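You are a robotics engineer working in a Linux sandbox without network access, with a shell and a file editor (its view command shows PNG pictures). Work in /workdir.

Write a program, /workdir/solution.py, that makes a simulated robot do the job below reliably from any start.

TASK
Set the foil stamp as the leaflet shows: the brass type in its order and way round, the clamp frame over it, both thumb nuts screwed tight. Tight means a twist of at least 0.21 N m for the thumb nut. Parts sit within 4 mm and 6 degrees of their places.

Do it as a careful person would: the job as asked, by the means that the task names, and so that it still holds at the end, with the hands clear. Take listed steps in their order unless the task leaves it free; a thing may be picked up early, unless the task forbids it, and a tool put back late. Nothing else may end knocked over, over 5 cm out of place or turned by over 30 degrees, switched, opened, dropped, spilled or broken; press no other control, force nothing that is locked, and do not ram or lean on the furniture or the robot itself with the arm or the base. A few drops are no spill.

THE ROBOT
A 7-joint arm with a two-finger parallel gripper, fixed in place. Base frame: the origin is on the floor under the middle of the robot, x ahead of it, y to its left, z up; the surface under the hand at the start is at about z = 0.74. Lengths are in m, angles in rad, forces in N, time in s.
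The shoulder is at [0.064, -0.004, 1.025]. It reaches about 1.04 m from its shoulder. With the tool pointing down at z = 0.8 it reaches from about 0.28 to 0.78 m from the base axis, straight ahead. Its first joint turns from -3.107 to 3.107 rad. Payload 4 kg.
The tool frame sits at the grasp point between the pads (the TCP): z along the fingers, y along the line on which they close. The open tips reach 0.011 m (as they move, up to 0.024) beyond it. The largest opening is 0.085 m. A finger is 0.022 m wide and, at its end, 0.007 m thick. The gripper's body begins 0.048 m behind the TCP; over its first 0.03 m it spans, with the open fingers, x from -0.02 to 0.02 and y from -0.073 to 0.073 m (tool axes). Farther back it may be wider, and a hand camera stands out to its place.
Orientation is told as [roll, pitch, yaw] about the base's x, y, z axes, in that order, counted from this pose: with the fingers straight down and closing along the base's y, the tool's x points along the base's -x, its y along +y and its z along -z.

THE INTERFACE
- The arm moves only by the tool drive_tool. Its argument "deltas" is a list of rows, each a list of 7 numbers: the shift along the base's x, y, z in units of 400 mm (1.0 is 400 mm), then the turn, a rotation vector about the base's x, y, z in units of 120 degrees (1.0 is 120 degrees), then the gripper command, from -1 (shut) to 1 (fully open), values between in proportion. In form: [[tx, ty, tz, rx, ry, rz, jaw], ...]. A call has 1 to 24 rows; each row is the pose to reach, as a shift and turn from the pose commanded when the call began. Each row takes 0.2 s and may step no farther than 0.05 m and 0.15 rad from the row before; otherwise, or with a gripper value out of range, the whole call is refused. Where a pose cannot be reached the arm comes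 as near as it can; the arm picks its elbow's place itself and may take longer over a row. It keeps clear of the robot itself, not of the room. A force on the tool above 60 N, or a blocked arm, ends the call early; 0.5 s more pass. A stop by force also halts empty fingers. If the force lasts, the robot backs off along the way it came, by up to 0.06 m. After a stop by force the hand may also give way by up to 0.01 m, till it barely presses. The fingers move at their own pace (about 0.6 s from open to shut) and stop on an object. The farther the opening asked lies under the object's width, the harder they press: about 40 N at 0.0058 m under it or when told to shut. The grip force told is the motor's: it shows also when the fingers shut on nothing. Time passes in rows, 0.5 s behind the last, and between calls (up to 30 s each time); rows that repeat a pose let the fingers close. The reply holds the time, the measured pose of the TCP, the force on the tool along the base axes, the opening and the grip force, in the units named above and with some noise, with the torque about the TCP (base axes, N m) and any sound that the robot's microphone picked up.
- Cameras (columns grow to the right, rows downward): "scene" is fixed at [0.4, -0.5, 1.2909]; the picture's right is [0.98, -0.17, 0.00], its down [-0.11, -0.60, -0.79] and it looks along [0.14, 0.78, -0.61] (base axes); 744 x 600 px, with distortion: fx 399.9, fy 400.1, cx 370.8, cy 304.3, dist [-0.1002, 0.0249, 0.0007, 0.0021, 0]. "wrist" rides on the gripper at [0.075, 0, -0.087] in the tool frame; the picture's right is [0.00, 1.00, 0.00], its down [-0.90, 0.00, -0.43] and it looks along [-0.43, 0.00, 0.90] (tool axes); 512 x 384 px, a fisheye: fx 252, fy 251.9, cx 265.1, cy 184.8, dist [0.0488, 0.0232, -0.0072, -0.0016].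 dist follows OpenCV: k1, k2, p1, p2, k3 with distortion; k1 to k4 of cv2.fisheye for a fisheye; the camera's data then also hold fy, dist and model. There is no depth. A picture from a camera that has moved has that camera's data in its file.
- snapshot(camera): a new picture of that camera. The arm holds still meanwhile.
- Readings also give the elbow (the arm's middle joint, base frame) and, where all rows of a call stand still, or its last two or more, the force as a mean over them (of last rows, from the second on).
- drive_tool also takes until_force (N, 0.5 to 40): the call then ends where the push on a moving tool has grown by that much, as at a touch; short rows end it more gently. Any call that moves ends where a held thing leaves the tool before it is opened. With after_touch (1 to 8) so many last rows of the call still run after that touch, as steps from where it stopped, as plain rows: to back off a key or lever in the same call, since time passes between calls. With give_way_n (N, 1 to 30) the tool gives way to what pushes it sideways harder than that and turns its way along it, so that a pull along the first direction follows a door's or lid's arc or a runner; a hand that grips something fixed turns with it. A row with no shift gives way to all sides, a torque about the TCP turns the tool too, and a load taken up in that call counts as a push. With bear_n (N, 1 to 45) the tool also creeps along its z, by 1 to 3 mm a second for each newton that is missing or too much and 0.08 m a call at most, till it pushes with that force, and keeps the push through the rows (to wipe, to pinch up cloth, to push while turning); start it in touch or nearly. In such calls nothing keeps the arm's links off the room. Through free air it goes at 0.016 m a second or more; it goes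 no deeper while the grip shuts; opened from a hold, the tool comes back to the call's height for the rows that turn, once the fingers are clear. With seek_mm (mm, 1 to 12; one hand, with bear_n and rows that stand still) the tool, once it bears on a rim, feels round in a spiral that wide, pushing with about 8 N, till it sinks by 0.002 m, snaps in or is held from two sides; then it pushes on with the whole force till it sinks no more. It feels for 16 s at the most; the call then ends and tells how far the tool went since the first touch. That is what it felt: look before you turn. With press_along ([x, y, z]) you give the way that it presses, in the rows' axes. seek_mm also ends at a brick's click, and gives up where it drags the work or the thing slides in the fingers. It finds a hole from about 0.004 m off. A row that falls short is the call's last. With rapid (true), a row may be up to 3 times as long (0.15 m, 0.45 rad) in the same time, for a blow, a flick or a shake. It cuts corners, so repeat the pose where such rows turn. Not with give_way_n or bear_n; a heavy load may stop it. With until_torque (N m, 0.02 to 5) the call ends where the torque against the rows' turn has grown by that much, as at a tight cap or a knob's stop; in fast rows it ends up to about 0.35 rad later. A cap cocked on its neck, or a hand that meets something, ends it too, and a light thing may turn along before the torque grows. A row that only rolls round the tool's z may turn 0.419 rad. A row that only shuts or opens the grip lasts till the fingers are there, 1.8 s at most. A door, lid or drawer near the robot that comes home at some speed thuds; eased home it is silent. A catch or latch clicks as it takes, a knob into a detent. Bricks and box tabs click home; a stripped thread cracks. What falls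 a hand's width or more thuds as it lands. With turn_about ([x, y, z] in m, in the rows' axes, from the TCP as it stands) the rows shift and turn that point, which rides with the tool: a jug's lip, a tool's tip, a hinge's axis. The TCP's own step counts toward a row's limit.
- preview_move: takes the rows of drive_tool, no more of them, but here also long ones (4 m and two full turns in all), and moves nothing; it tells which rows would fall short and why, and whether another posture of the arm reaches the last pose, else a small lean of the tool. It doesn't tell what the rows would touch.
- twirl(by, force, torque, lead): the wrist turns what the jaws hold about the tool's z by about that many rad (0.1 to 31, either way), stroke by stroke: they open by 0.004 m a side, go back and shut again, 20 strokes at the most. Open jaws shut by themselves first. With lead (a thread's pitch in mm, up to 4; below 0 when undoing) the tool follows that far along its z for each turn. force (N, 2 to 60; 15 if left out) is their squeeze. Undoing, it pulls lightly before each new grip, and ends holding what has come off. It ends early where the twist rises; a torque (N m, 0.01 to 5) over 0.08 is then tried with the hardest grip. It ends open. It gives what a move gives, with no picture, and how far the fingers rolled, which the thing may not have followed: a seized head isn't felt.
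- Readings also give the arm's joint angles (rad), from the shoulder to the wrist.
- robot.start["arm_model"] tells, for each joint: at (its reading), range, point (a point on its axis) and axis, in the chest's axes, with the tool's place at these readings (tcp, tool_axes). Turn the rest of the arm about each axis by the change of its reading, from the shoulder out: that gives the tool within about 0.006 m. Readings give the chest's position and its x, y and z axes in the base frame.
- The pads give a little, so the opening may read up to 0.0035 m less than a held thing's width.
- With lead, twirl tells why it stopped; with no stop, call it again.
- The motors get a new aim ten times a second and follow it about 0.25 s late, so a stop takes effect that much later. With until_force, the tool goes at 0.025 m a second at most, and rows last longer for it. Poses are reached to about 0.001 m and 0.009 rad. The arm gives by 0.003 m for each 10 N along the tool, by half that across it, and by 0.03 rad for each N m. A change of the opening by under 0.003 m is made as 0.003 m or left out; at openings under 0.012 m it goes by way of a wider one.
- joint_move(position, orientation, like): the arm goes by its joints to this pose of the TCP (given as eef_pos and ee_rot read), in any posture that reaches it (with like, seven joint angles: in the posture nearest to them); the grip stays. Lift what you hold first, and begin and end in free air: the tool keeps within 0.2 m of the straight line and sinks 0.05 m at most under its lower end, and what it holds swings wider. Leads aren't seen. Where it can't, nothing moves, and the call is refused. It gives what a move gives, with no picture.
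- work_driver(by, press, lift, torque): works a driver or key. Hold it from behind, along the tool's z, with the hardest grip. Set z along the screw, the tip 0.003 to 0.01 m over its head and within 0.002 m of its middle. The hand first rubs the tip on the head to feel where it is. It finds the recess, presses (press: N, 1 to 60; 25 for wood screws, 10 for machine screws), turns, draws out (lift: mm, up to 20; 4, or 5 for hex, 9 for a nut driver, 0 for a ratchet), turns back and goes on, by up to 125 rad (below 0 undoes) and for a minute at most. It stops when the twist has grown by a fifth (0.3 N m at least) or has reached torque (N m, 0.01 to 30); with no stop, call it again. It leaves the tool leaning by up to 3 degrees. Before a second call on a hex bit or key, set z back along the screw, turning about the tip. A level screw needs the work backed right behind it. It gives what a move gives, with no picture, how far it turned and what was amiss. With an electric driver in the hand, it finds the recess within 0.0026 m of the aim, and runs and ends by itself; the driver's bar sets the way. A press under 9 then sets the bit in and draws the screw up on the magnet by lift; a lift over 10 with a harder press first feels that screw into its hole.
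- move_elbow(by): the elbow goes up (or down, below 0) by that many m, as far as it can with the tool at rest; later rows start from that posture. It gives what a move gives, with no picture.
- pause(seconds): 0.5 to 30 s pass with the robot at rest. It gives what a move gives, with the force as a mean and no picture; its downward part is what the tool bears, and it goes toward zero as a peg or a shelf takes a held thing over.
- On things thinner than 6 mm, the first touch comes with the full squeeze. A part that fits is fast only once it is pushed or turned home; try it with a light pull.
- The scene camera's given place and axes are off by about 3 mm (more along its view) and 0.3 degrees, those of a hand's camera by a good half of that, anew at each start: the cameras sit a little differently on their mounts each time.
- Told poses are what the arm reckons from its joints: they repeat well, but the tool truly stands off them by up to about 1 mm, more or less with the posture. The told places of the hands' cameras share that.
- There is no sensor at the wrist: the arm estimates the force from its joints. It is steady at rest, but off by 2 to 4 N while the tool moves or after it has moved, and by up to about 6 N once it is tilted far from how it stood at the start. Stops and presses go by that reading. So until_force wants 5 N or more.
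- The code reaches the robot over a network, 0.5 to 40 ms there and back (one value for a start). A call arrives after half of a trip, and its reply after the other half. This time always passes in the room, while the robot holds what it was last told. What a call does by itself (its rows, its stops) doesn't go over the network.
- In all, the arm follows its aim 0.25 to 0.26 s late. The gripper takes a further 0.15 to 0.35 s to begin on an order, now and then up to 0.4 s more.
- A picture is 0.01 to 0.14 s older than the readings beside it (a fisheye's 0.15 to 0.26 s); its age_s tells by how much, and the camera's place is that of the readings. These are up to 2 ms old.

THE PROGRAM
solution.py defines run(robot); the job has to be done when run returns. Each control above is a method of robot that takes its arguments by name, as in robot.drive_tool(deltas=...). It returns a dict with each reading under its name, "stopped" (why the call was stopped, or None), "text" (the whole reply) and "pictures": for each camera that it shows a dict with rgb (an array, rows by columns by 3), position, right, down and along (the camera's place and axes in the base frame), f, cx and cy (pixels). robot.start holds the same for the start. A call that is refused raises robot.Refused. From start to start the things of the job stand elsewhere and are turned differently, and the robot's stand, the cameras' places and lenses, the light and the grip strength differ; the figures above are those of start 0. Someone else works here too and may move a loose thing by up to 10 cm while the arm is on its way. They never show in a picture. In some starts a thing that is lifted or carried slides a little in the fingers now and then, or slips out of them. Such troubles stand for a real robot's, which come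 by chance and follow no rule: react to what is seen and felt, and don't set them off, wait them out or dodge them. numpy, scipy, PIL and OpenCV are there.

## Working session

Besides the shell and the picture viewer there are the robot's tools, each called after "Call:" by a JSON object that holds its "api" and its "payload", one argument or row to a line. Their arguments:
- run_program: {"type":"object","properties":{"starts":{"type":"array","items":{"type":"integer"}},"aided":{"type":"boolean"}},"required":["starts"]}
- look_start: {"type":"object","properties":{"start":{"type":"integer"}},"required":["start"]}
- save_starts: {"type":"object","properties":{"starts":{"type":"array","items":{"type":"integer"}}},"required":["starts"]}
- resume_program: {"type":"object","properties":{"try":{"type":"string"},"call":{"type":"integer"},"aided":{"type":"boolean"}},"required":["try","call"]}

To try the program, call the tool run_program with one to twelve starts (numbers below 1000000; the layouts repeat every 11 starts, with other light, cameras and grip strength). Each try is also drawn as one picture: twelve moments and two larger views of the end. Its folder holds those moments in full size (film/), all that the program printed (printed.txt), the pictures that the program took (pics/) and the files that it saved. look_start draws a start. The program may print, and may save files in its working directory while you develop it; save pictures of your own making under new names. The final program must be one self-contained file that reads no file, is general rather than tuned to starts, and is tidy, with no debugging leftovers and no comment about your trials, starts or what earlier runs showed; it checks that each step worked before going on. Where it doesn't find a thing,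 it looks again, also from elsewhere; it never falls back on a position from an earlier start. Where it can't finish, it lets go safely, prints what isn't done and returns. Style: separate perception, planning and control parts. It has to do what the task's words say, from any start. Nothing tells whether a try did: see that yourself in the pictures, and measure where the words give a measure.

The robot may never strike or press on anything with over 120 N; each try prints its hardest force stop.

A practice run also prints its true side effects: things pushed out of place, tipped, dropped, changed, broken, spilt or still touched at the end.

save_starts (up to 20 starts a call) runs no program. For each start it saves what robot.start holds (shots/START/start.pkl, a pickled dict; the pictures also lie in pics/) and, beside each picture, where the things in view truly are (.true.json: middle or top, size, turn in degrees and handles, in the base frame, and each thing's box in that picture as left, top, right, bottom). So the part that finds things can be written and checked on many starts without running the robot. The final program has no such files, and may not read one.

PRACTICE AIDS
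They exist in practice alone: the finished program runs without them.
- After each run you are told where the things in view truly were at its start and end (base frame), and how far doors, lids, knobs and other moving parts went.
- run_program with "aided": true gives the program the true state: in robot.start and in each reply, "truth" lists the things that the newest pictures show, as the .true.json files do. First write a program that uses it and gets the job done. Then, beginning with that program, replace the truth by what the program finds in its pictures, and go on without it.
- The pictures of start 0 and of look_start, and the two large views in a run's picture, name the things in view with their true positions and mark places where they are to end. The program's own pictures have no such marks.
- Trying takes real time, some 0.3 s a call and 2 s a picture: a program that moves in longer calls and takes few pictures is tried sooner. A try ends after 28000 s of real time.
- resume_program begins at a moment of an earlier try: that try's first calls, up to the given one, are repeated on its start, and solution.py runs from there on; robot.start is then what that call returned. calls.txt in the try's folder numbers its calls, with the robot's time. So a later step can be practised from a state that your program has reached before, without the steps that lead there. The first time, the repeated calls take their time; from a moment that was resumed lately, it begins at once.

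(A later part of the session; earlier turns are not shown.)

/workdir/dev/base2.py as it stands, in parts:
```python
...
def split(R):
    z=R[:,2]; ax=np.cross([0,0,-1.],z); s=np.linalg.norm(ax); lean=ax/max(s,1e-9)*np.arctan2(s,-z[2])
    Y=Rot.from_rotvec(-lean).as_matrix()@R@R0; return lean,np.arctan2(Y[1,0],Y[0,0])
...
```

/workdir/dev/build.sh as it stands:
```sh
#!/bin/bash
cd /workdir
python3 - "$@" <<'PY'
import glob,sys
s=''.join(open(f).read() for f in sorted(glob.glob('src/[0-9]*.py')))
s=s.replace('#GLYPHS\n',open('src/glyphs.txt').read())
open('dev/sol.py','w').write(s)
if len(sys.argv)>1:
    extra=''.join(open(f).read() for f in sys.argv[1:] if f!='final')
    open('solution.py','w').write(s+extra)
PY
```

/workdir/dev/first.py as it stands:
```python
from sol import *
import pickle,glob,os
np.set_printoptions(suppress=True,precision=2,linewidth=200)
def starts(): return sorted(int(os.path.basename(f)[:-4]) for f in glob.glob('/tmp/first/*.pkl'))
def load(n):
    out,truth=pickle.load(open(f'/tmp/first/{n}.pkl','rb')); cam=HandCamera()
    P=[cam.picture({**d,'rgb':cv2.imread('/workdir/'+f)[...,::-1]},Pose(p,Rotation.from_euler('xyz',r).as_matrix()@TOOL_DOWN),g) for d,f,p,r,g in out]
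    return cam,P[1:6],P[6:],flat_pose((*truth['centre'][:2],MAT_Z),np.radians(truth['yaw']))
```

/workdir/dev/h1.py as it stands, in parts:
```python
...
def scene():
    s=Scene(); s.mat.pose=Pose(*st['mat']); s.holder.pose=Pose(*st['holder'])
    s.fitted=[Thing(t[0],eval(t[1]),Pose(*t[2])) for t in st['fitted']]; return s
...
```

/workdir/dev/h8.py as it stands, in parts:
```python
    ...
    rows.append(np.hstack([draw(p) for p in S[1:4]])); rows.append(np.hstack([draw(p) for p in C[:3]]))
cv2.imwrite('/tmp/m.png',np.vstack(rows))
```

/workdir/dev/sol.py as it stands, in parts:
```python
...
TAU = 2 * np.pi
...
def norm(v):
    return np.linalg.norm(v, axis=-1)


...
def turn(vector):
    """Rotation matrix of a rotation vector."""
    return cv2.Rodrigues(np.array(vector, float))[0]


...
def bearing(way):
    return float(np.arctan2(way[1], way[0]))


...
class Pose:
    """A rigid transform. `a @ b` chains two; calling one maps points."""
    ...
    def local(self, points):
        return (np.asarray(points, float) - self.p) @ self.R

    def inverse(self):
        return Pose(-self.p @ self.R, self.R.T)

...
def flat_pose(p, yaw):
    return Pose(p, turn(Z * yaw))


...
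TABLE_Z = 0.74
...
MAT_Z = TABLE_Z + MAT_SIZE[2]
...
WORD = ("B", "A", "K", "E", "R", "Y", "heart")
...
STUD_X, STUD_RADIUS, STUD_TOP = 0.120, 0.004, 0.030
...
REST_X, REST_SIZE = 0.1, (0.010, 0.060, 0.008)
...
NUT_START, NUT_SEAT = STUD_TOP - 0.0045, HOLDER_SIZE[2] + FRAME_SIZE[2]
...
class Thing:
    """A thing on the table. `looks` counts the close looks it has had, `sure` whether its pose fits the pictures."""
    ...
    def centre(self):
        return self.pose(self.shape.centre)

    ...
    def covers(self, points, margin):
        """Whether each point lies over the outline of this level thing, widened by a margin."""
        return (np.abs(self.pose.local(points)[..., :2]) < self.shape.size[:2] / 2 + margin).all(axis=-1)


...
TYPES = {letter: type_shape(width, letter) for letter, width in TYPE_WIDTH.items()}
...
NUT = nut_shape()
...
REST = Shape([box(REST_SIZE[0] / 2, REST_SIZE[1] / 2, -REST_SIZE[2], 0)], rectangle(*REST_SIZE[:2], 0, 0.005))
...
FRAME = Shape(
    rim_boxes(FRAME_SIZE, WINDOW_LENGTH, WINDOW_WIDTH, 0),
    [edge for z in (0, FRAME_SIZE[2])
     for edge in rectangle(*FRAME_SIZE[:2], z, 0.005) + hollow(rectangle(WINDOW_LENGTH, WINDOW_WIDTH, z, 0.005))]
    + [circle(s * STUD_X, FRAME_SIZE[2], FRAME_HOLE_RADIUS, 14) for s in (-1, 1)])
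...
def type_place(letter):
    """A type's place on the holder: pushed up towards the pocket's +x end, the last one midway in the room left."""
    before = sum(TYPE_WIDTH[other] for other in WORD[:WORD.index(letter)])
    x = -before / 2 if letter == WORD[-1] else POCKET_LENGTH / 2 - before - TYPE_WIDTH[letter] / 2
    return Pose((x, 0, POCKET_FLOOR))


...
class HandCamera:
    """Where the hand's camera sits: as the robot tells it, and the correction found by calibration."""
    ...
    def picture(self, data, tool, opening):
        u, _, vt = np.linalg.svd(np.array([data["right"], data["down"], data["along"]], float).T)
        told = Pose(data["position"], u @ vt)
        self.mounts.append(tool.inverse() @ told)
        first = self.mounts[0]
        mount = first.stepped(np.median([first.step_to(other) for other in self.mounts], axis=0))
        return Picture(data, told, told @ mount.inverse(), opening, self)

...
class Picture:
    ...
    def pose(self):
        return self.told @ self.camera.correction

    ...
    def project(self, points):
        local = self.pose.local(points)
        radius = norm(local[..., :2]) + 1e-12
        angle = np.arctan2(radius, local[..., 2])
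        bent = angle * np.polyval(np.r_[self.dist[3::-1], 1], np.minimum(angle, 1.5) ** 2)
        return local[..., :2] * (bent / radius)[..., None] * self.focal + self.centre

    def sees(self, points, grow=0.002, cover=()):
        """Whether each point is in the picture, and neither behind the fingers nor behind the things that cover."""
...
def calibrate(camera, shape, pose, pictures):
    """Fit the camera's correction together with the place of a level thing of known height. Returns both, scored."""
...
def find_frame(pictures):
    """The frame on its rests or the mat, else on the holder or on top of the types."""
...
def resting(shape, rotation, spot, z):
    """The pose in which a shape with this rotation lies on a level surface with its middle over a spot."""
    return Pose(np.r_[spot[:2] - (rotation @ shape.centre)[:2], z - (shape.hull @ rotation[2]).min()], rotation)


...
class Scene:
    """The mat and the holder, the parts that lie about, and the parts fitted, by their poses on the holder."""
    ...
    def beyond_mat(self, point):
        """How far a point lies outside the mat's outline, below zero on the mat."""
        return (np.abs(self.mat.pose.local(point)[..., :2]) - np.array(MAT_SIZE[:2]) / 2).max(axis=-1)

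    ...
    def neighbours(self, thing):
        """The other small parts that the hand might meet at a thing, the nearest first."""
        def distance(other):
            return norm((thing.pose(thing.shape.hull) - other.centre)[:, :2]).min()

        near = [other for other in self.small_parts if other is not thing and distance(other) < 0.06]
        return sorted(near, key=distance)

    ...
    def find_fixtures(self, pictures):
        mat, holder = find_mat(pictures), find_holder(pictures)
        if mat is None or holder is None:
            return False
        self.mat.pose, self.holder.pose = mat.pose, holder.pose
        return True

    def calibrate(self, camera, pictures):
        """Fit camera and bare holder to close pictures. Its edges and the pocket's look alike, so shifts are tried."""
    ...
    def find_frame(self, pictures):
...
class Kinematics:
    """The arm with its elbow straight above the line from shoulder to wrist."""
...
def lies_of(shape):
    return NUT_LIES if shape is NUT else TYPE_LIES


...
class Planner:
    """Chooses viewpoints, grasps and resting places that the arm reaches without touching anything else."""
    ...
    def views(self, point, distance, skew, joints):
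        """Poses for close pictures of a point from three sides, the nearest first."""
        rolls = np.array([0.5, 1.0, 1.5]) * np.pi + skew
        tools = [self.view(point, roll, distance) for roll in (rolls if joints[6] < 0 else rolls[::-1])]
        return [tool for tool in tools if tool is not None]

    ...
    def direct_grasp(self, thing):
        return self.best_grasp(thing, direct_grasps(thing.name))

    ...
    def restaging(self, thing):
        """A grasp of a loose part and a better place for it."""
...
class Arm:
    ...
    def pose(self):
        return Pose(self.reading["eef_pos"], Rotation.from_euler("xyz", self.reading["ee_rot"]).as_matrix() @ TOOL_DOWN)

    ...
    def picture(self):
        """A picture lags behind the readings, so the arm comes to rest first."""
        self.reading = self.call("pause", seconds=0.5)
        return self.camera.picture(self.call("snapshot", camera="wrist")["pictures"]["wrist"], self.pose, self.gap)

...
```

```bash
cd /workdir; cat > dev/p2.py <<'E'
from first import *
import sys,time,collections
s=pickle.load(open('/workdir/shots/0/start.pkl','rb')); kin=Kinematics(s); cam,S,C,T=load(0)
rng=np.random.default_rng(int(sys.argv[1])); cnt=collections.Counter(); t0=time.time()
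while time.time()-t0<240:
    hx=rng.choice([.642,.692]); hy=rng.choice([-.1,-.05,0,.05,.1])
    sc=Scene(); sc.mat.pose=flat_pose((hx-.02,hy,MAT_Z),-np.pi/2); sc.holder.pose=H=flat_pose((hx,hy,MAT_Z),-np.pi/2); pl=Planner(kin,cam,sc)
    F=flat_pose((hx-.105,hy,MAT_Z+.008),-np.pi/2); sc.loose=[Thing('frame',FRAME,F,True)]; sc.frame_rests=[Thing("rest", REST, F @ Pose(X * x)) for x in (-REST_X, REST_X)]
    for name in [*WORD,'nut','nut']:
        shape=TYPES.get(name,NUT)
        while True:
            p=np.r_[rng.uniform(hx-.31 if name=='nut' else hx-.23,hx+.115),hy+rng.uniform(-.42,.42),0]; b=sc.beyond_mat(p)
            if norm(p)>.85 or -.012<b<.02 or any(t.covers(p,.028) for t in (sc.holder,sc.loose[0])) or any(norm((t.centre-p)[:2])<.05 for t in sc.loose[1:]): continue
            break
        u=rng.random(); lies=lies_of(shape); st=0 if u<.85 else (2 if name=='nut' or u>.97 else 1); lie=lies[st][rng.integers(len(lies[st]))]
        t=Thing(name,shape,resting(shape,turn(Z*rng.uniform(0,TAU))@turn(lie),p,MAT_Z if b<0 else TABLE_Z),True); t.st=st; sc.loose.append(t)
    for t in list(sc.loose[1:]):
        nv=len(pl.views(t.centre,.15,0,np.zeros(7)))
        k='direct' if t.st==0 and pl.direct_grasp(t) else 'restage' if pl.restaging(t) else 'neigh' if any(pl.restaging(o) for o in sc.neighbours(t)) else 'NONE'
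        cnt[k]+=1
        if k=='NONE' or nv<2: print(k,t.name,t.st,'views',nv,t.centre,'r',round(norm(t.centre[:2]),3),'holder',H.local(t.centre)[:2],'yaw',round(np.degrees(bearing(t.pose.R[:,0]))),flush=True)
        sc.loose.remove(t)
print(cnt)
E
(./py dev/p2.py 1 > /tmp/o0 & ./py dev/p2.py 2 > /tmp/o1; wait); cat /tmp/o0 /tmp/o1 | cut -c1-130 | tail -50
```

```text
NONE K 1 views 3 [0.77 0.3  0.76] r 0.832 holder [-0.3   0.08] yaw -148
NONE heart 1 views 3 [0.71 0.35 0.75] r 0.787 holder [-0.4   0.02] yaw -162
Counter({'direct': 722, 'restage': 311, 'NONE': 2})
NONE E 1 views 3 [0.8  0.19 0.76] r 0.82 holder [-0.09  0.11] yaw 16
NONE K 2 views 3 [ 0.76 -0.16  0.76] r 0.781 holder [0.06 0.07] yaw -13
Counter({'direct': 667, 'restage': 339, 'NONE': 2})
```

```bash
cd /workdir; ls start0 start0/pics shots/0 shots/0/pics; python3 -c "
import json,glob
for f in glob.glob('shots/0/pics/*scene.true.json'):
    d=json.load(open(f)); d=d if isinstance(d,list) else d.get('things',d)
    for t in d: print(str(t)[:260])
"
```

```text
shots/0:
pics
start.pkl

shots/0/pics:
000_scene.json
000_scene.png
000_scene.true.json
000_wrist.json
000_wrist.png
000_wrist.true.json

start0:
pics

start0/pics:
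000_scene.json
000_scene.png
000_wrist.json
000_wrist.png
{'name': 'brass heart type', 'centre': [0.732, 0.223, 0.76], 'size': [0.027, 0.033, 0.024], 'yaw': 112.0, 'tilt': 0, 'foot_top_z': [0.748, 0.772], 'box': [444, 278, 462, 294]}
{'name': 'brass y type', 'centre': [0.698, 0.332, 0.76], 'size': [0.024, 0.033, 0.024], 'yaw': 139.0, 'tilt': 0, 'foot_top_z': [0.748, 0.772], 'box': [419, 257, 433, 271]}
{'name': 'brass r type', 'centre': [0.675, -0.265, 0.756], 'size': [0.021, 0.033, 0.024], 'yaw': -169.0, 'tilt': 18, 'foot_top_z': [0.74, 0.772], 'box': [516, 472, 545, 501]}
{'name': 'brass e type', 'centre': [0.49, 0.326, 0.76], 'size': [0.018, 0.033, 0.024], 'yaw': -152.0, 'tilt': 0, 'foot_top_z': [0.748, 0.772], 'box': [339, 266, 353, 281]}
{'name': 'brass k type', 'centre': [0.733, -0.236, 0.76], 'size': [0.022, 0.033, 0.024], 'yaw': 148.0, 'tilt': 0, 'foot_top_z': [0.748, 0.772], 'box': [548, 446, 568, 475]}
{'name': 'brass a type', 'centre': [0.745, 0.157, 0.76], 'size': [0.026, 0.033, 0.024], 'yaw': -6.0, 'tilt': 0, 'foot_top_z': [0.748, 0.772], 'box': [461, 294, 477, 311]}
{'name': 'brass b type', 'centre': [0.587, 0.478, 0.752], 'size': [0.02, 0.033, 0.024], 'yaw': -92.0, 'tilt': 0, 'foot_top_z': [0.74, 0.764], 'box': [366, 238, 379, 249]}
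{'name': 'clamp frame', 'centre': [0.537, 0.1, 0.758], 'size': [0.272, 0.048, 0.005], 'yaw': -90.0, 'tilt': 0, 'foot_top_z': [0.756, 0.761], 'box': [361, 290, 412, 382]}
{'name': 'thumb nut', 'centre': [0.547, -0.245, 0.754], 'size': [0.028, 0.028, 0.012], 'yaw': -69.0, 'tilt': 0, 'foot_top_z': [0.748, 0.76], 'box': [430, 479, 451, 501]}
{'name': 'thumb nut', 'centre': [0.335, -0.109, 0.746], 'size': [0.028, 0.028, 0.012], 'yaw': 108.0, 'tilt': 0, 'foot_top_z': [0.74, 0.752], 'box': [276, 425, 294, 444]}
```

View /workdir/start0/pics/000_scene.png

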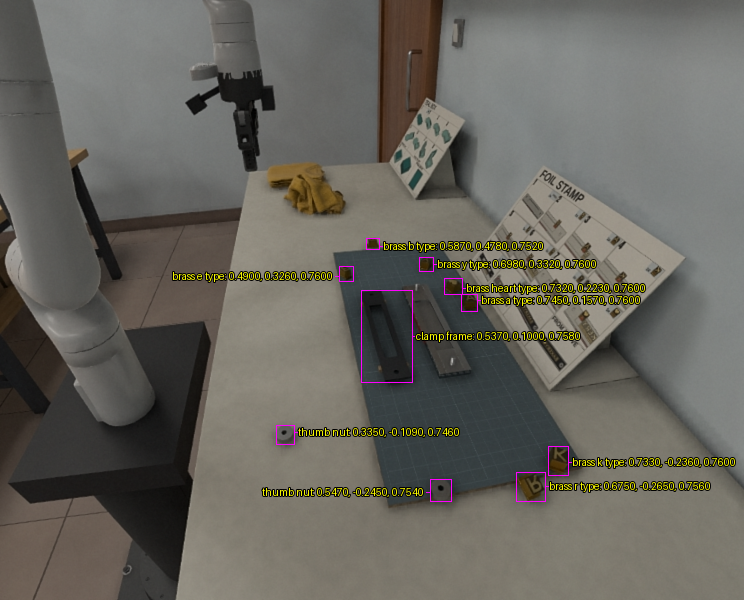

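```bash
cd /workdir; dev/build.sh final; diff /tmp/solution_c2.py solution.py; cp solution.py /tmp/solution_c3.py; rm -rf /tmp/src_c3; cp -r src /tmp/src_c3; python3 -m py_compile solution.py
```

```text
1089a1090,1092
>         if not pictures:
>             target.looks += 1
>             return
1666c1669
<         return self.reading["fingers rolled"], "twist" in (self.reading["stopped"] or "")
---
>         return self.reading.get("fingers rolled", 0.0), "twist" in (self.reading["stopped"] or "")
```

Call:
{"api": "run_program", "payload": {
  "starts": [3000,3001,3002,3003,3004,3005,3006,3007,3008,3009,3010]
}}

```text
start 3000: the program ran to its end; ended at 1119 s after 526 calls; force stops 0; side effects: none; picture: runs/031_start3000/film.png
truly, at the start (base frame, m): brass heart type middle [0.708, 0.058, 0.76], turned 147.0 degrees; brass y type middle [0.676, 0.383, 0.752], turned 125.0 degrees; brass r type middle [0.58, -0.222, 0.76], turned -40.0 degrees; brass e type middle [0.488, 0.207, 0.76], turned -174.0 degrees; brass k type middle [0.704, -0.237, 0.76], turned 89.0 degrees; brass a type middle [0.735, -0.017, 0.76], turned 145.0 degrees; brass b type middle [0.602, 0.334, 0.76], turned 106.0 degrees; clamp frame middle [0.537, 0.0, 0.758], turned -90.0 degrees; thumb nut middle [0.474, -0.374, 0.746], turned -28.0 degrees; thumb nut middle [0.361, -0.273, 0.746], turned -57.0 degrees; type holder middle [0.642, 0.0, 0.763], turned -90.0 degrees; type work board middle [0.622, 0.0, 0.748], turned -90.0 degrees; foil stamp leaflet middle [0.891, -0.01, 0.873], turned -88.0 degrees
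truly, at the end (base frame, m): brass heart type middle [0.642, 0.065, 0.768], turned -90.0 degrees; brass y type middle [0.642, 0.038, 0.768], turned -90.0 degrees; brass r type middle [0.642, 0.015, 0.768], turned -90.0 degrees; brass e type middle [0.641, -0.004, 0.768], turned -90.0 degrees; brass k type middle [0.642, -0.024, 0.768], turned -90.0 degrees; brass a type middle [0.642, -0.048, 0.768], turned -90.0 degrees; brass b type middle [0.642, -0.071, 0.768], turned -90.0 degrees; clamp frame middle [0.642, -0.001, 0.764], turned -90.0 degrees; thumb nut middle [0.641, -0.121, 0.772], turned 159.0 degrees; thumb nut middle [0.642, 0.119, 0.772], turned -110.0 degrees; type holder middle [0.641, -0.001, 0.763], turned -90.0 degrees; type work board middle [0.622, 0.0, 0.748], turned -90.0 degrees; foil stamp leaflet middle [0.891, -0.01, 0.873], turned -88.0 degrees
The stamp is set and both thumb nuts are tight.

start 3001: the program ran to its end; ended at 1172 s after 554 calls; force stops 0; side effects: none; picture: runs/031_start3001/film.png
truly, at the start (base frame, m): brass heart type middle [0.783, 0.195, 0.76], turned 65.0 degrees; brass y type middle [0.648, 0.444, 0.752], turned 122.0 degrees; brass r type middle [0.704, -0.188, 0.76], turned -86.0 degrees; brass e type middle [0.494, 0.27, 0.749], turned 166.0 degrees; brass k type middle [0.67, -0.277, 0.76], turned -45.0 degrees; brass a type middle [0.778, 0.083, 0.76], turned 71.0 degrees; brass b type middle [0.688, 0.278, 0.76], turned 99.0 degrees; clamp frame middle [0.587, 0.05, 0.758], turned -90.0 degrees; thumb nut middle [0.45, -0.04, 0.746], turned 61.0 degrees; thumb nut middle [0.523, -0.119, 0.754], turned 140.0 degrees; type work board middle [0.672, 0.05, 0.748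], turned -90.0 degrees; type holder middle [0.692, 0.05, 0.763], turned -90.0 degrees
truly, at the end (base frame, m): brass heart type middle [0.693, 0.115, 0.768], turned -90.0 degrees; brass y type middle [0.693, 0.089, 0.768], turned -90.0 degrees; brass r type middle [0.692, 0.066, 0.768], turned -90.0 degrees; brass e type middle [0.692, 0.047, 0.768], turned -90.0 degrees; brass k type middle [0.692, 0.026, 0.768], turned -90.0 degrees; brass a type middle [0.693, 0.002, 0.768], turned -90.0 degrees; brass b type middle [0.692, -0.02, 0.768], turned -90.0 degrees; clamp frame middle [0.692, 0.05, 0.764], turned -90.0 degrees; thumb nut middle [0.692, -0.07, 0.772], turned 15.0 degrees; thumb nut middle [0.692, 0.17, 0.772], turned -61.0 degrees; type holder middle [0.692, 0.05, 0.763], turned -90.0 degrees; type work board middle [0.672, 0.05, 0.748], turned -90.0 degrees; foil stamp leaflet middle [0.939, 0.05, 0.873], turned -90.0 degrees
The stamp is set and both thumb nuts are tight.

start 3002: the program ran to its end; ended at 1204 s after 571 calls; force stops 0; side effects: none; picture: runs/031_start3002/film.png
truly, at the start (base frame, m): brass heart type middle [0.752, 0.117, 0.76], turned -4.0 degrees; brass y type middle [0.689, 0.32, 0.76], turned 126.0 degrees; brass r type middle [0.634, -0.227, 0.76], turned 162.0 degrees; brass e type middle [0.545, 0.168, 0.76], turned -84.0 degrees; brass k type middle [0.769, -0.283, 0.76], turned -157.0 degrees; brass a type middle [0.771, 0.062, 0.76], turned 170.0 degrees; brass b type middle [0.751, 0.242, 0.76], turned -111.0 degrees; clamp frame middle [0.587, 0.0, 0.758], turned -90.0 degrees; thumb nut middle [0.563, -0.284, 0.754], turned 140.0 degrees; thumb nut middle [0.497, -0.171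, 0.746], turned -30.0 degrees
truly, at the end (base frame, m): brass heart type middle [0.693, 0.067, 0.768], turned -90.0 degrees; brass y type middle [0.692, 0.039, 0.768], turned -90.0 degrees; brass r type middle [0.692, 0.017, 0.768], turned -90.0 degrees; brass e type middle [0.693, -0.003, 0.768], turned -90.0 degrees; brass k type middle [0.692, -0.023, 0.768], turned -90.0 degrees; brass a type middle [0.693, -0.047, 0.768], turned -90.0 degrees; brass b type middle [0.692, -0.07, 0.768], turned -90.0 degrees; clamp frame middle [0.693, 0.001, 0.764], turned -90.0 degrees; thumb nut middle [0.692, 0.12, 0.772], turned 176.0 degrees; thumb nut middle [0.692, -0.12, 0.772], turned 75.0 degrees; type holder middle [0.692, 0.0, 0.763], turned -90.0 degrees; type work board middle [0.672, 0.0, 0.748], turned -90.0 degrees; foil stamp leaflet middle [0.94, 0.002, 0.873], turned -90.0 degrees
Trouble: the arm was stopped on its way (stopped in row 8: the held thing left the tool; the commanded pose is now the measured one).
Trouble: the arm was stopped on its way (stopped in row 4: the held thing left the tool; the commanded pose is now the measured one).
The stamp is set and both thumb nuts are tight.

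start 3003: the program ran to its end; ended at 1071 s after 492 calls; force stops 0; side effects: none; picture: runs/031_start3003/film.png
truly, at the start (base frame, m): brass heart type middle [0.732, 0.223, 0.76], turned 112.0 degrees; brass y type middle [0.698, 0.332, 0.76], turned 139.0 degrees; brass r type middle [0.675, -0.265, 0.756], turned -169.0 degrees; brass e type middle [0.49, 0.326, 0.76], turned -152.0 degrees; brass k type middle [0.733, -0.236, 0.76], turned 148.0 degrees; brass a type middle [0.745, 0.157, 0.76], turned -6.0 degrees; brass b type middle [0.587, 0.478, 0.752], turned -92.0 degrees; clamp frame middle [0.537, 0.1, 0.758], turned -90.0 degrees; thumb nut middle [0.547, -0.245, 0.754], turned -69.0 degrees; thumb nut middle [0.335, -0.108, 0.746], turned 108.0 degrees; type work board middle [0.622, 0.1, 0.748], turned -90.0 degrees; type holder middle [0.642, 0.1, 0.763], turned -90.0 degrees
truly, at the end (base frame, m): brass heart type middle [0.641, 0.166, 0.768], turned -90.0 degrees; brass y type middle [0.642, 0.14, 0.768], turned -90.0 degrees; brass r type middle [0.642, 0.117, 0.768], turned -90.0 degrees; brass e type middle [0.642, 0.097, 0.768], turned -90.0 degrees; brass k type middle [0.641, 0.077, 0.768], turned -90.0 degrees; brass a type middle [0.641, 0.053, 0.768], turned -90.0 degrees; brass b type middle [0.641, 0.031, 0.768], turned -90.0 degrees; clamp frame middle [0.642, 0.101, 0.764], turned -90.0 degrees; thumb nut middle [0.642, -0.019, 0.772], turned 148.0 degrees; thumb nut middle [0.642, 0.221, 0.772], turned -3.0 degrees; type holder middle [0.642, 0.101, 0.763], turned -90.0 degrees; type work board middle [0.622, 0.1, 0.748], turned -90.0 degrees; foil stamp leaflet middle [0.898, 0.107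, 0.873], turned -91.0 degrees
The stamp is set and both thumb nuts are tight.

start 3004: the program ran to its end; ended at 6085 s after 3756 calls; force stops 0; side effects: none; picture: runs/031_start3004/film.png
truly, at the start (base frame, m): brass heart type middle [0.752, 0.139, 0.76], turned -81.0 degrees; brass y type middle [0.699, 0.388, 0.76], turned -142.0 degrees; brass r type middle [0.755, -0.178, 0.76], turned -55.0 degrees; brass e type middle [0.556, 0.42, 0.76], turned 126.0 degrees; brass k type middle [0.585, -0.235, 0.76], turned -44.0 degrees; brass a type middle [0.743, 0.052, 0.76], turned 13.0 degrees; brass b type middle [0.607, 0.432, 0.76], turned 123.0 degrees; clamp frame middle [0.537, 0.1, 0.758], turned -90.0 degrees; thumb nut middle [0.395, -0.084, 0.746], turned 82.0 degrees; thumb nut middle [0.495, -0.09, 0.754], turned -46.0 degrees
truly, at the end (base frame, m): brass heart type middle [0.642, 0.165, 0.768], turned -90.0 degrees; brass y type middle [0.642, 0.138, 0.768], turned -90.0 degrees; brass r type middle [0.642, 0.116, 0.768], turned -90.0 degrees; brass e type middle [0.641, 0.096, 0.768], turned -90.0 degrees; brass k type middle [0.642, 0.076, 0.768], turned -90.0 degrees; brass a type middle [0.642, 0.052, 0.768], turned -90.0 degrees; brass b type middle [0.641, 0.029, 0.768], turned -90.0 degrees; clamp frame middle [0.642, 0.101, 0.764], turned -90.0 degrees; thumb nut middle [0.516, -0.119, 0.762], turned 0.0 degrees; thumb nut middle [0.642, -0.02, 0.772], turned -96.0 degrees; type holder middle [0.642, 0.1, 0.763], turned -90.0 degrees; type work board middle [0.622, 0.1, 0.748], turned -90.0 degrees; foil stamp leaflet middle [0.899, 0.097, 0.873], turned -90.0 degrees
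Trouble: the arm was stopped on its way (stopped in row 6: the held thing left the tool; the commanded pose is now the measured one).
Trouble: the arm was stopped on its way (stopped in row 5: the held thing left the tool; the commanded pose is now the measured one).
Trouble: the arm was stopped on its way (stopped in row 6: the held thing left the tool; the commanded pose is now the measured one).
Trouble: the part 'nut' was not found or not taken up.
Trouble: the part 'nut' was not found or not taken up.
Trouble: the part 'nut' was not found or not taken up.
Trouble: the part 'nut' was not found or not taken up.
Trouble: the part 'nut' was not found or not taken up.
Trouble: the part 'nut' was not found or not taken up.
Trouble: the part 'nut' was not found or not taken up.
Trouble: the part 'nut' was not found or not taken up.
Trouble: the part 'nut' was not found or not taken up.
Trouble: the part 'nut' was not found or not taken up.
Trouble: the part 'nut' was not found or not taken up.
Trouble: the part 'nut' was not found or not taken up.
Trouble: the part 'nut' was not found or not taken up.
Not done: a thumb nut is not tight.

start 3005: the program ran to its end; ended at 1048 s after 465 calls; force stops 0; side effects: none; picture: runs/031_start3005/film.png
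truly, at the start (base frame, m): brass heart type middle [0.728, 0.075, 0.76], turned 6.0 degrees; brass y type middle [0.584, 0.283, 0.76], turned -20.0 degrees; brass r type middle [0.696, -0.235, 0.76], turned -117.0 degrees; brass e type middle [0.549, 0.347, 0.76], turned -170.0 degrees; brass k type middle [0.574, -0.238, 0.76], turned -99.0 degrees; brass a type middle [0.589, -0.112, 0.76], turned 148.0 degrees; brass b type middle [0.713, 0.413, 0.76], turned 166.0 degrees; clamp frame middle [0.537, 0.1, 0.758], turned -90.0 degrees; thumb nut middle [0.343, -0.035, 0.746], turned -93.0 degrees; thumb nut middle [0.422, -0.141, 0.746], turned -139.0 degrees; type holder middle [0.642, 0.1, 0.763], turned -90.0 degrees; type work board middle [0.622, 0.1, 0.748], turned -90.0 degrees; foil stamp leaflet middle [0.889, 0.094, 0.873], turned -91.0 degrees
truly, at the end (base frame, m): brass heart type middle [0.641, 0.165, 0.768], turned -90.0 degrees; brass y type middle [0.642, 0.139, 0.768], turned -90.0 degrees; brass r type middle [0.641, 0.116, 0.768], turned -90.0 degrees; brass e type middle [0.641, 0.097, 0.768], turned -90.0 degrees; brass k type middle [0.641, 0.077, 0.768], turned -90.0 degrees; brass a type middle [0.642, 0.053, 0.768], turned -90.0 degrees; brass b type middle [0.642, 0.03, 0.768], turned -90.0 degrees; clamp frame middle [0.641, 0.1, 0.764], turned -90.0 degrees; thumb nut middle [0.642, 0.22, 0.772], turned 32.0 degrees; thumb nut middle [0.642, -0.02, 0.772], turned -44.0 degrees; type holder middle [0.642, 0.1, 0.763], turned -90.0 degrees; type work board middle [0.622, 0.1, 0.748], turned -90.0 degrees; foil stamp leaflet middle [0.889, 0.094, 0.873], turned -91.0 degrees
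The stamp is set and both thumb nuts are tight.

start 3006: the program ran to its end; ended at 1111 s after 503 calls; force stops 0; side effects: none; picture: runs/031_start3006/film.png
truly, at the start (base frame, m): brass heart type middle [0.734, 0.222, 0.76], turned 178.0 degrees; brass y type middle [0.755, 0.335, 0.76], turned -18.0 degrees; brass r type middle [0.677, -0.224, 0.76], turned 94.0 degrees; brass e type middle [0.423, 0.271, 0.752], turned -104.0 degrees; brass k type middle [0.675, -0.171, 0.76], turned 24.0 degrees; brass a type middle [0.748, -0.039, 0.76], turned -13.0 degrees; brass b type middle [0.629, 0.431, 0.76], turned -179.0 degrees; clamp frame middle [0.537, 0.1, 0.758], turned -90.0 degrees; thumb nut middle [0.511, -0.075, 0.754], turned 170.0 degrees; thumb nut middle [0.468, -0.199, 0.752], turned -41.0 degrees; type work board middle [0.622, 0.1, 0.748], turned -90.0 degrees; type holder middle [0.642, 0.1, 0.763], turned -90.0 degrees
truly, at the end (base frame, m): brass heart type middle [0.642, 0.164, 0.768], turned -90.0 degrees; brass y type middle [0.642, 0.138, 0.768], turned -90.0 degrees; brass r type middle [0.642, 0.116, 0.768], turned -90.0 degrees; brass e type middle [0.642, 0.096, 0.768], turned -90.0 degrees; brass k type middle [0.642, 0.076, 0.768], turned -90.0 degrees; brass a type middle [0.642, 0.052, 0.768], turned -90.0 degrees; brass b type middle [0.642, 0.029, 0.768], turned -90.0 degrees; clamp frame middle [0.642, 0.1, 0.764], turned -90.0 degrees; thumb nut middle [0.642, -0.021, 0.772], turned 143.0 degrees; thumb nut middle [0.642, 0.219, 0.772], turned 32.0 degrees; type holder middle [0.642, 0.099, 0.763], turned -90.0 degrees; type work board middle [0.622, 0.1, 0.748], turned -90.0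 degrees; foil stamp leaflet middle [0.89, 0.05, 0.873], turned -90.0 degrees
The stamp is set and both thumb nuts are tight.

start 3007: the program ran to its end; ended at 1094 s after 490 calls; force stops 0; side effects: none; picture: runs/031_start3007/film.png
truly, at the start (base frame, m): brass heart type middle [0.735, 0.199, 0.76], turned 162.0 degrees; brass y type middle [0.598, 0.368, 0.76], turned 91.0 degrees; brass r type middle [0.621, -0.264, 0.76], turned 170.0 degrees; brass e type middle [0.552, 0.413, 0.756], turned -141.0 degrees; brass k type middle [0.581, -0.187, 0.76], turned 107.0 degrees; brass a type middle [0.746, -0.095, 0.76], turned -121.0 degrees; brass b type middle [0.714, 0.342, 0.76], turned -148.0 degrees; clamp frame middle [0.537, 0.05, 0.758], turned -90.0 degrees; thumb nut middle [0.554, -0.284, 0.754], turned 2.0 degrees; thumb nut middle [0.386, -0.165, 0.746], turned 73.0 degrees; type work board middle [0.622, 0.05, 0.748], turned -90.0 degrees; type holder middle [0.642, 0.05, 0.763], turned -90.0 degrees
truly, at the end (base frame, m): brass heart type middle [0.642, 0.114, 0.768], turned -91.0 degrees; brass y type middle [0.642, 0.088, 0.768], turned -90.0 degrees; brass r type middle [0.642, 0.066, 0.768], turned -90.0 degrees; brass e type middle [0.641, 0.046, 0.768], turned -90.0 degrees; brass k type middle [0.641, 0.026, 0.768], turned -90.0 degrees; brass a type middle [0.641, 0.002, 0.768], turned -90.0 degrees; brass b type middle [0.641, -0.021, 0.768], turned -90.0 degrees; clamp frame middle [0.641, 0.049, 0.764], turned -90.0 degrees; thumb nut middle [0.641, -0.07, 0.772], turned 71.0 degrees; thumb nut middle [0.642, 0.17, 0.772], turned -39.0 degrees; type holder middle [0.642, 0.05, 0.763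], turned -90.0 degrees; type work board middle [0.622, 0.05, 0.748], turned -90.0 degrees; foil stamp leaflet middle [0.899, 0.022, 0.873], turned -90.0 degrees
The stamp is set and both thumb nuts are tight.

start 3008: the program ran to its end; ended at 1232 s after 596 calls; force stops 0; side effects: none; picture: runs/031_start3008/film.png
truly, at the start (base frame, m): brass heart type middle [0.597, 0.089, 0.76], turned -149.0 degrees; brass y type middle [0.626, 0.228, 0.76], turned 14.0 degrees; brass r type middle [0.612, -0.359, 0.76], turned -18.0 degrees; brass e type middle [0.55, 0.283, 0.752], turned -125.0 degrees; brass k type middle [0.736, -0.367, 0.76], turned -7.0 degrees; brass a type middle [0.727, -0.07, 0.76], turned 163.0 degrees; brass b type middle [0.719, 0.277, 0.75], turned 86.0 degrees; clamp frame middle [0.537, -0.1, 0.758], turned -90.0 degrees; thumb nut middle [0.543, -0.492, 0.746], turned 123.0 degrees; thumb nut middle [0.507, -0.44, 0.754], turned -16.0 degrees; type work board middle [0.622, -0.1, 0.748], turned -90.0 degrees; type holder middle [0.642, -0.1, 0.763], turned -90.0 degrees
truly, at the end (base frame, m): brass heart type middle [0.643, -0.036, 0.768], turned -90.0 degrees; brass y type middle [0.643, -0.062, 0.768], turned -90.0 degrees; brass r type middle [0.642, -0.084, 0.768], turned -90.0 degrees; brass e type middle [0.642, -0.104, 0.768], turned -90.0 degrees; brass k type middle [0.642, -0.124, 0.768], turned -90.0 degrees; brass a type middle [0.642, -0.148, 0.768], turned -90.0 degrees; brass b type middle [0.642, -0.17, 0.768], turned -90.0 degrees; clamp frame middle [0.643, -0.101, 0.764], turned -90.0 degrees; thumb nut middle [0.642, -0.22, 0.772], turned -11.0 degrees; thumb nut middle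 [0.642, 0.02, 0.772], turned -95.0 degrees; type holder middle [0.642, -0.1, 0.763], turned -90.0 degrees; type work board middle [0.622, -0.1, 0.748], turned -90.0 degrees; foil stamp leaflet middle [0.888, -0.076, 0.873], turned -90.0 degrees
Trouble: the arm was stopped on its way (stopped in row 5: the held thing left the tool; the commanded pose is now the measured one).
Trouble: the arm was stopped on its way (stopped in row 10: the held thing left the tool; the commanded pose is now the measured one).
The stamp is set and both thumb nuts are tight.

start 3009: the program ran to its end; ended at 1095 s after 495 calls; force stops 0; side effects: none; picture: runs/031_start3009/film.png
truly, at the start (base frame, m): brass heart type middle [0.739, 0.231, 0.76], turned 101.0 degrees; brass y type middle [0.741, 0.366, 0.76], turned -9.0 degrees; brass r type middle [0.746, -0.192, 0.76], turned 162.0 degrees; brass e type middle [0.602, 0.34, 0.76], turned -90.0 degrees; brass k type middle [0.788, -0.245, 0.76], turned -159.0 degrees; brass a type middle [0.699, -0.126, 0.76], turned 180.0 degrees; brass b type middle [0.629, 0.378, 0.76], turned 71.0 degrees; clamp frame middle [0.587, 0.05, 0.758], turned -90.0 degrees; thumb nut middle [0.62, -0.335, 0.746], turned -79.0 degrees; thumb nut middle [0.537, -0.18, 0.754], turned -135.0 degrees
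truly, at the end (base frame, m): brass heart type middle [0.691, 0.116, 0.768], turned -90.0 degrees; brass y type middle [0.692, 0.089, 0.768], turned -90.0 degrees; brass r type middle [0.692, 0.066, 0.768], turned -90.0 degrees; brass e type middle [0.691, 0.046, 0.768], turned -90.0 degrees; brass k type middle [0.691, 0.026, 0.768], turned -90.0 degrees; brass a type middle [0.691, 0.002, 0.768], turned -90.0 degrees; brass b type middle [0.692, -0.02, 0.768], turned -90.0 degrees; clamp frame middle [0.692, 0.05, 0.764], turned -90.0 degrees; thumb nut middle [0.692, 0.17, 0.772], turned 83.0 degrees; thumb nut middle [0.692, -0.07, 0.772], turned 56.0 degrees; type holder middle [0.692, 0.05, 0.763], turned -90.0 degrees; type work board middle [0.672, 0.05, 0.748], turned -90.0 degrees; foil stamp leaflet middle [0.941, 0.113, 0.873], turned -92.0 degrees
The stamp is set and both thumb nuts are tight.

start 3010: the program ran to its end; ended at 1050 s after 466 calls; force stops 0; side effects: none; picture: runs/031_start3010/film.png
truly, at the start (base frame, m): brass heart type middle [0.72, 0.289, 0.76], turned -172.0 degrees; brass y type middle [0.638, 0.407, 0.76], turned 33.0 degrees; brass r type middle [0.613, -0.182, 0.76], turned 104.0 degrees; brass e type middle [0.515, 0.283, 0.76], turned 41.0 degrees; brass k type middle [0.656, -0.279, 0.752], turned -136.0 degrees; brass a type middle [0.755, -0.079, 0.76], turned -23.0 degrees; brass b type middle [0.624, 0.331, 0.76], turned -69.0 degrees; clamp frame middle [0.537, 0.1, 0.758], turned -90.0 degrees; thumb nut middle [0.549, -0.069, 0.754], turned 150.0 degrees; thumb nut middle [0.482, -0.203, 0.754], turned 89.0 degrees; type work board middle [0.622, 0.1, 0.748], turned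 -90.0 degrees; type holder middle [0.642, 0.1, 0.763], turned -90.0 degrees
truly, at the end (base frame, m): brass heart type middle [0.642, 0.165, 0.768], turned -90.0 degrees; brass y type middle [0.641, 0.139, 0.768], turned -90.0 degrees; brass r type middle [0.642, 0.116, 0.768], turned -90.0 degrees; brass e type middle [0.642, 0.097, 0.768], turned -90.0 degrees; brass k type middle [0.642, 0.076, 0.768], turned -90.0 degrees; brass a type middle [0.642, 0.052, 0.768], turned -90.0 degrees; brass b type middle [0.642, 0.03, 0.768], turned -90.0 degrees; clamp frame middle [0.642, 0.099, 0.764], turned -90.0 degrees; thumb nut middle [0.642, 0.22, 0.772], turned 65.0 degrees; thumb nut middle [0.642, -0.02, 0.772], turned -86.0 degrees; type holder middle [0.642, 0.1, 0.763], turned -90.0 degrees; type work board middle [0.622, 0.1, 0.748], turned -90.0 degrees; foil stamp leaflet middle [0.899, 0.078, 0.873], turned -90.0 degrees
The stamp is set and both thumb nuts are tight.
```

```bash
cd /workdir; cat dev/dump.py | cut -c1-220; grep -n "twirl" runs/031_start3004/calls.txt | cut -c1-60 | head; sed -n 400,520p runs/031_start3004/calls.txt | awk '{printf "%s:%s ",$1,substr($4,1,4)}'; ls runs/031_start3004/pics | grep -c png; cat runs/031_start3004/pics/$(ls runs/031_start3004/pics | grep json | sed -n 100p)
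```

```text
"""survey and calibration pictures of runs -> /tmp/surveys.pkl (plain data)"""
import os,pickle,glob,cv2,sys,numpy as np
from sol import *
def pictures(run,upto=10**9):
    log=pickle.load(open(run+'/log.pkl','rb')); files=sorted(glob.glob(run+'/pics/*_wrist.png'),key=lambda f:int(os.path.basename(f).split('_')[0])); cam=HandCamera(); out={}; k=0; n=0; prev=None; tr={}
    for name,kw,r in log:
        if isinstance(r,str): continue
        if r['pictures']:
            rd=r if name=='start' else prev
            tool=Pose(rd["eef_pos"], Rotation.from_euler("xyz", rd["ee_rot"]).as_matrix() @ TOOL_DOWN)
            if n<=upto: out[n]=cam.picture({**r['pictures']['wrist'],'rgb':cv2.imread(files[k])[...,::-1]},tool,rd['finger_gap']); tr[n]=r.get('truth')
            k+=1
        prev=r; n+=1
    return cam,out,tr
583:583 879.1 s twirl
585:585 940.9 s twirl
587:587 1008.2 s twirl
589:589 1016.4 s twirl
590:590 1029.2 s twirl
400:paus 401:snap 402:driv 403:driv 404:driv 405:paus 406:snap 407:driv 408:driv 409:paus 410:snap 411:driv 412:paus 413:snap 414:driv 415:driv 416:driv 417:driv 418:driv 419:driv 420:paus 421:snap 422:driv 423:driv 424:paus 425:snap 426:driv 427:paus 428:snap 429:driv 430:driv 431:paus 432:snap 433:driv 434:driv 435:paus 436:snap 437:driv 438:driv 439:driv 440:paus 441:snap 442:driv 443:driv 444:driv 445:paus 446:snap 447:driv 448:driv 449:driv 450:driv 451:driv 452:driv 453:paus 454:snap 455:driv 456:driv 457:paus 458:snap 459:driv 460:paus 461:snap 462:driv 463:paus 464:snap 465:driv 466:move 467:paus 468:snap 469:driv 470:driv 471:driv 472:move 473:paus 474:snap 475:driv 476:driv 477:driv 478:paus 479:snap 480:driv 481:driv 482:driv 483:driv 484:driv 485:driv 486:move 487:paus 488:snap 489:driv 490:driv 491:paus 492:snap 493:driv 494:paus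 495:snap 496:driv 497:driv 498:paus 499:snap 500:driv 501:driv 502:paus 503:snap 504:driv 505:driv 506:driv 507:paus 508:snap 509:driv 510:driv 511:driv 512:paus 513:snap 514:driv 515:driv 516:driv 517:move 518:paus 519:snap 520:driv 999
{"position": [0.6554, 0.3, 1.0676], "right": [-0.0017, -1.0, -0.0005], "down": [-0.9024, 0.0013, 0.4309], "along": [-0.4309, 0.0012, -0.9024], "f": 252.0, "cx": 265.1, "cy": 184.8, "fy": 251.9, "dist": [0.0488, 0.0232, -0.0072, -0.0016], "model": "fisheye", "age_s": 0.185}
```

```bash
cd /workdir; cat > dev/clean.py <<'E'
from first import *
import json
MOUNT=load(0)[0].mounts[0]
class Run:
    def __init__(s,run):
        s.files={int(os.path.basename(f).split('_')[0]):f for f in glob.glob(f'/workdir/runs/{run}/pics/*_wrist.png')}; s.ns=sorted(s.files); s.cam=HandCamera()
        P=[s.pic(n) for n in s.ns[1:12]]; s.scene=sc=Scene(); sc.find_fixtures(P[:5]); sc.calibrate(s.cam,P[5:]); sc.find_frame(P)
    def told(s,n):
        d=json.load(open(s.files[n][:-3]+'json')); return d,Pose(d['position'],np.array([d['right'],d['down'],d['along']]).T)
    def pic(s,n,gap=.085):
        d,t=s.told(n); u,_,vt=np.linalg.svd(t.R); t.R=u@vt
        return s.cam.picture({**d,'rgb':cv2.imread(s.files[n])[...,::-1]},t@MOUNT.inverse(),gap)
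    def finish(s):
        sc=s.scene; sc.loose=[]; sc.fitted=[Thing(l,TYPES[l],type_place(l)) for l in WORD]+[Thing('frame',FRAME,Pose(Z*.013)),Thing('nut',NUT,Pose((STUD_X,0,NUT_SEAT)))]
def crop(p,pt,label,r=40,k=2.5):
    u,v=p.project(np.array(pt)); im=cv2.getRectSubPix(np.clip(p.rgb,0,255).astype(np.uint8)[...,::-1].copy(),(2*r,2*r),(float(u),float(v))); im=cv2.resize(im,None,fx=k,fy=k,interpolation=cv2.INTER_CUBIC)
    cv2.putText(im,str(label),(3,14),0,.5,(0,0,255),1); return im
def sheet(ims,w=7):
    while len(ims)%w: ims.append(ims[0]*0)
    cv2.imwrite('/tmp/m.png',np.vstack([np.hstack(ims[i:i+w]) for i in range(0,len(ims),w)]))
E
cat > /tmp/v.py <<'E'
from clean import *
R=Run('031_start3004'); pt=np.array([.516,-.119,.762]); ims=[]
for n in R.ns:
    if 470<n<900:
        p=R.pic(n)
        if p.sees(pt[None])[0] and norm(p.eye-pt)<.45: ims.append(crop(p,pt,f"{n} {norm(p.eye-pt):.2f}"))
print(len(ims)); sheet(ims[:42])
E
./py /tmp/v.py
```

```text
49
```

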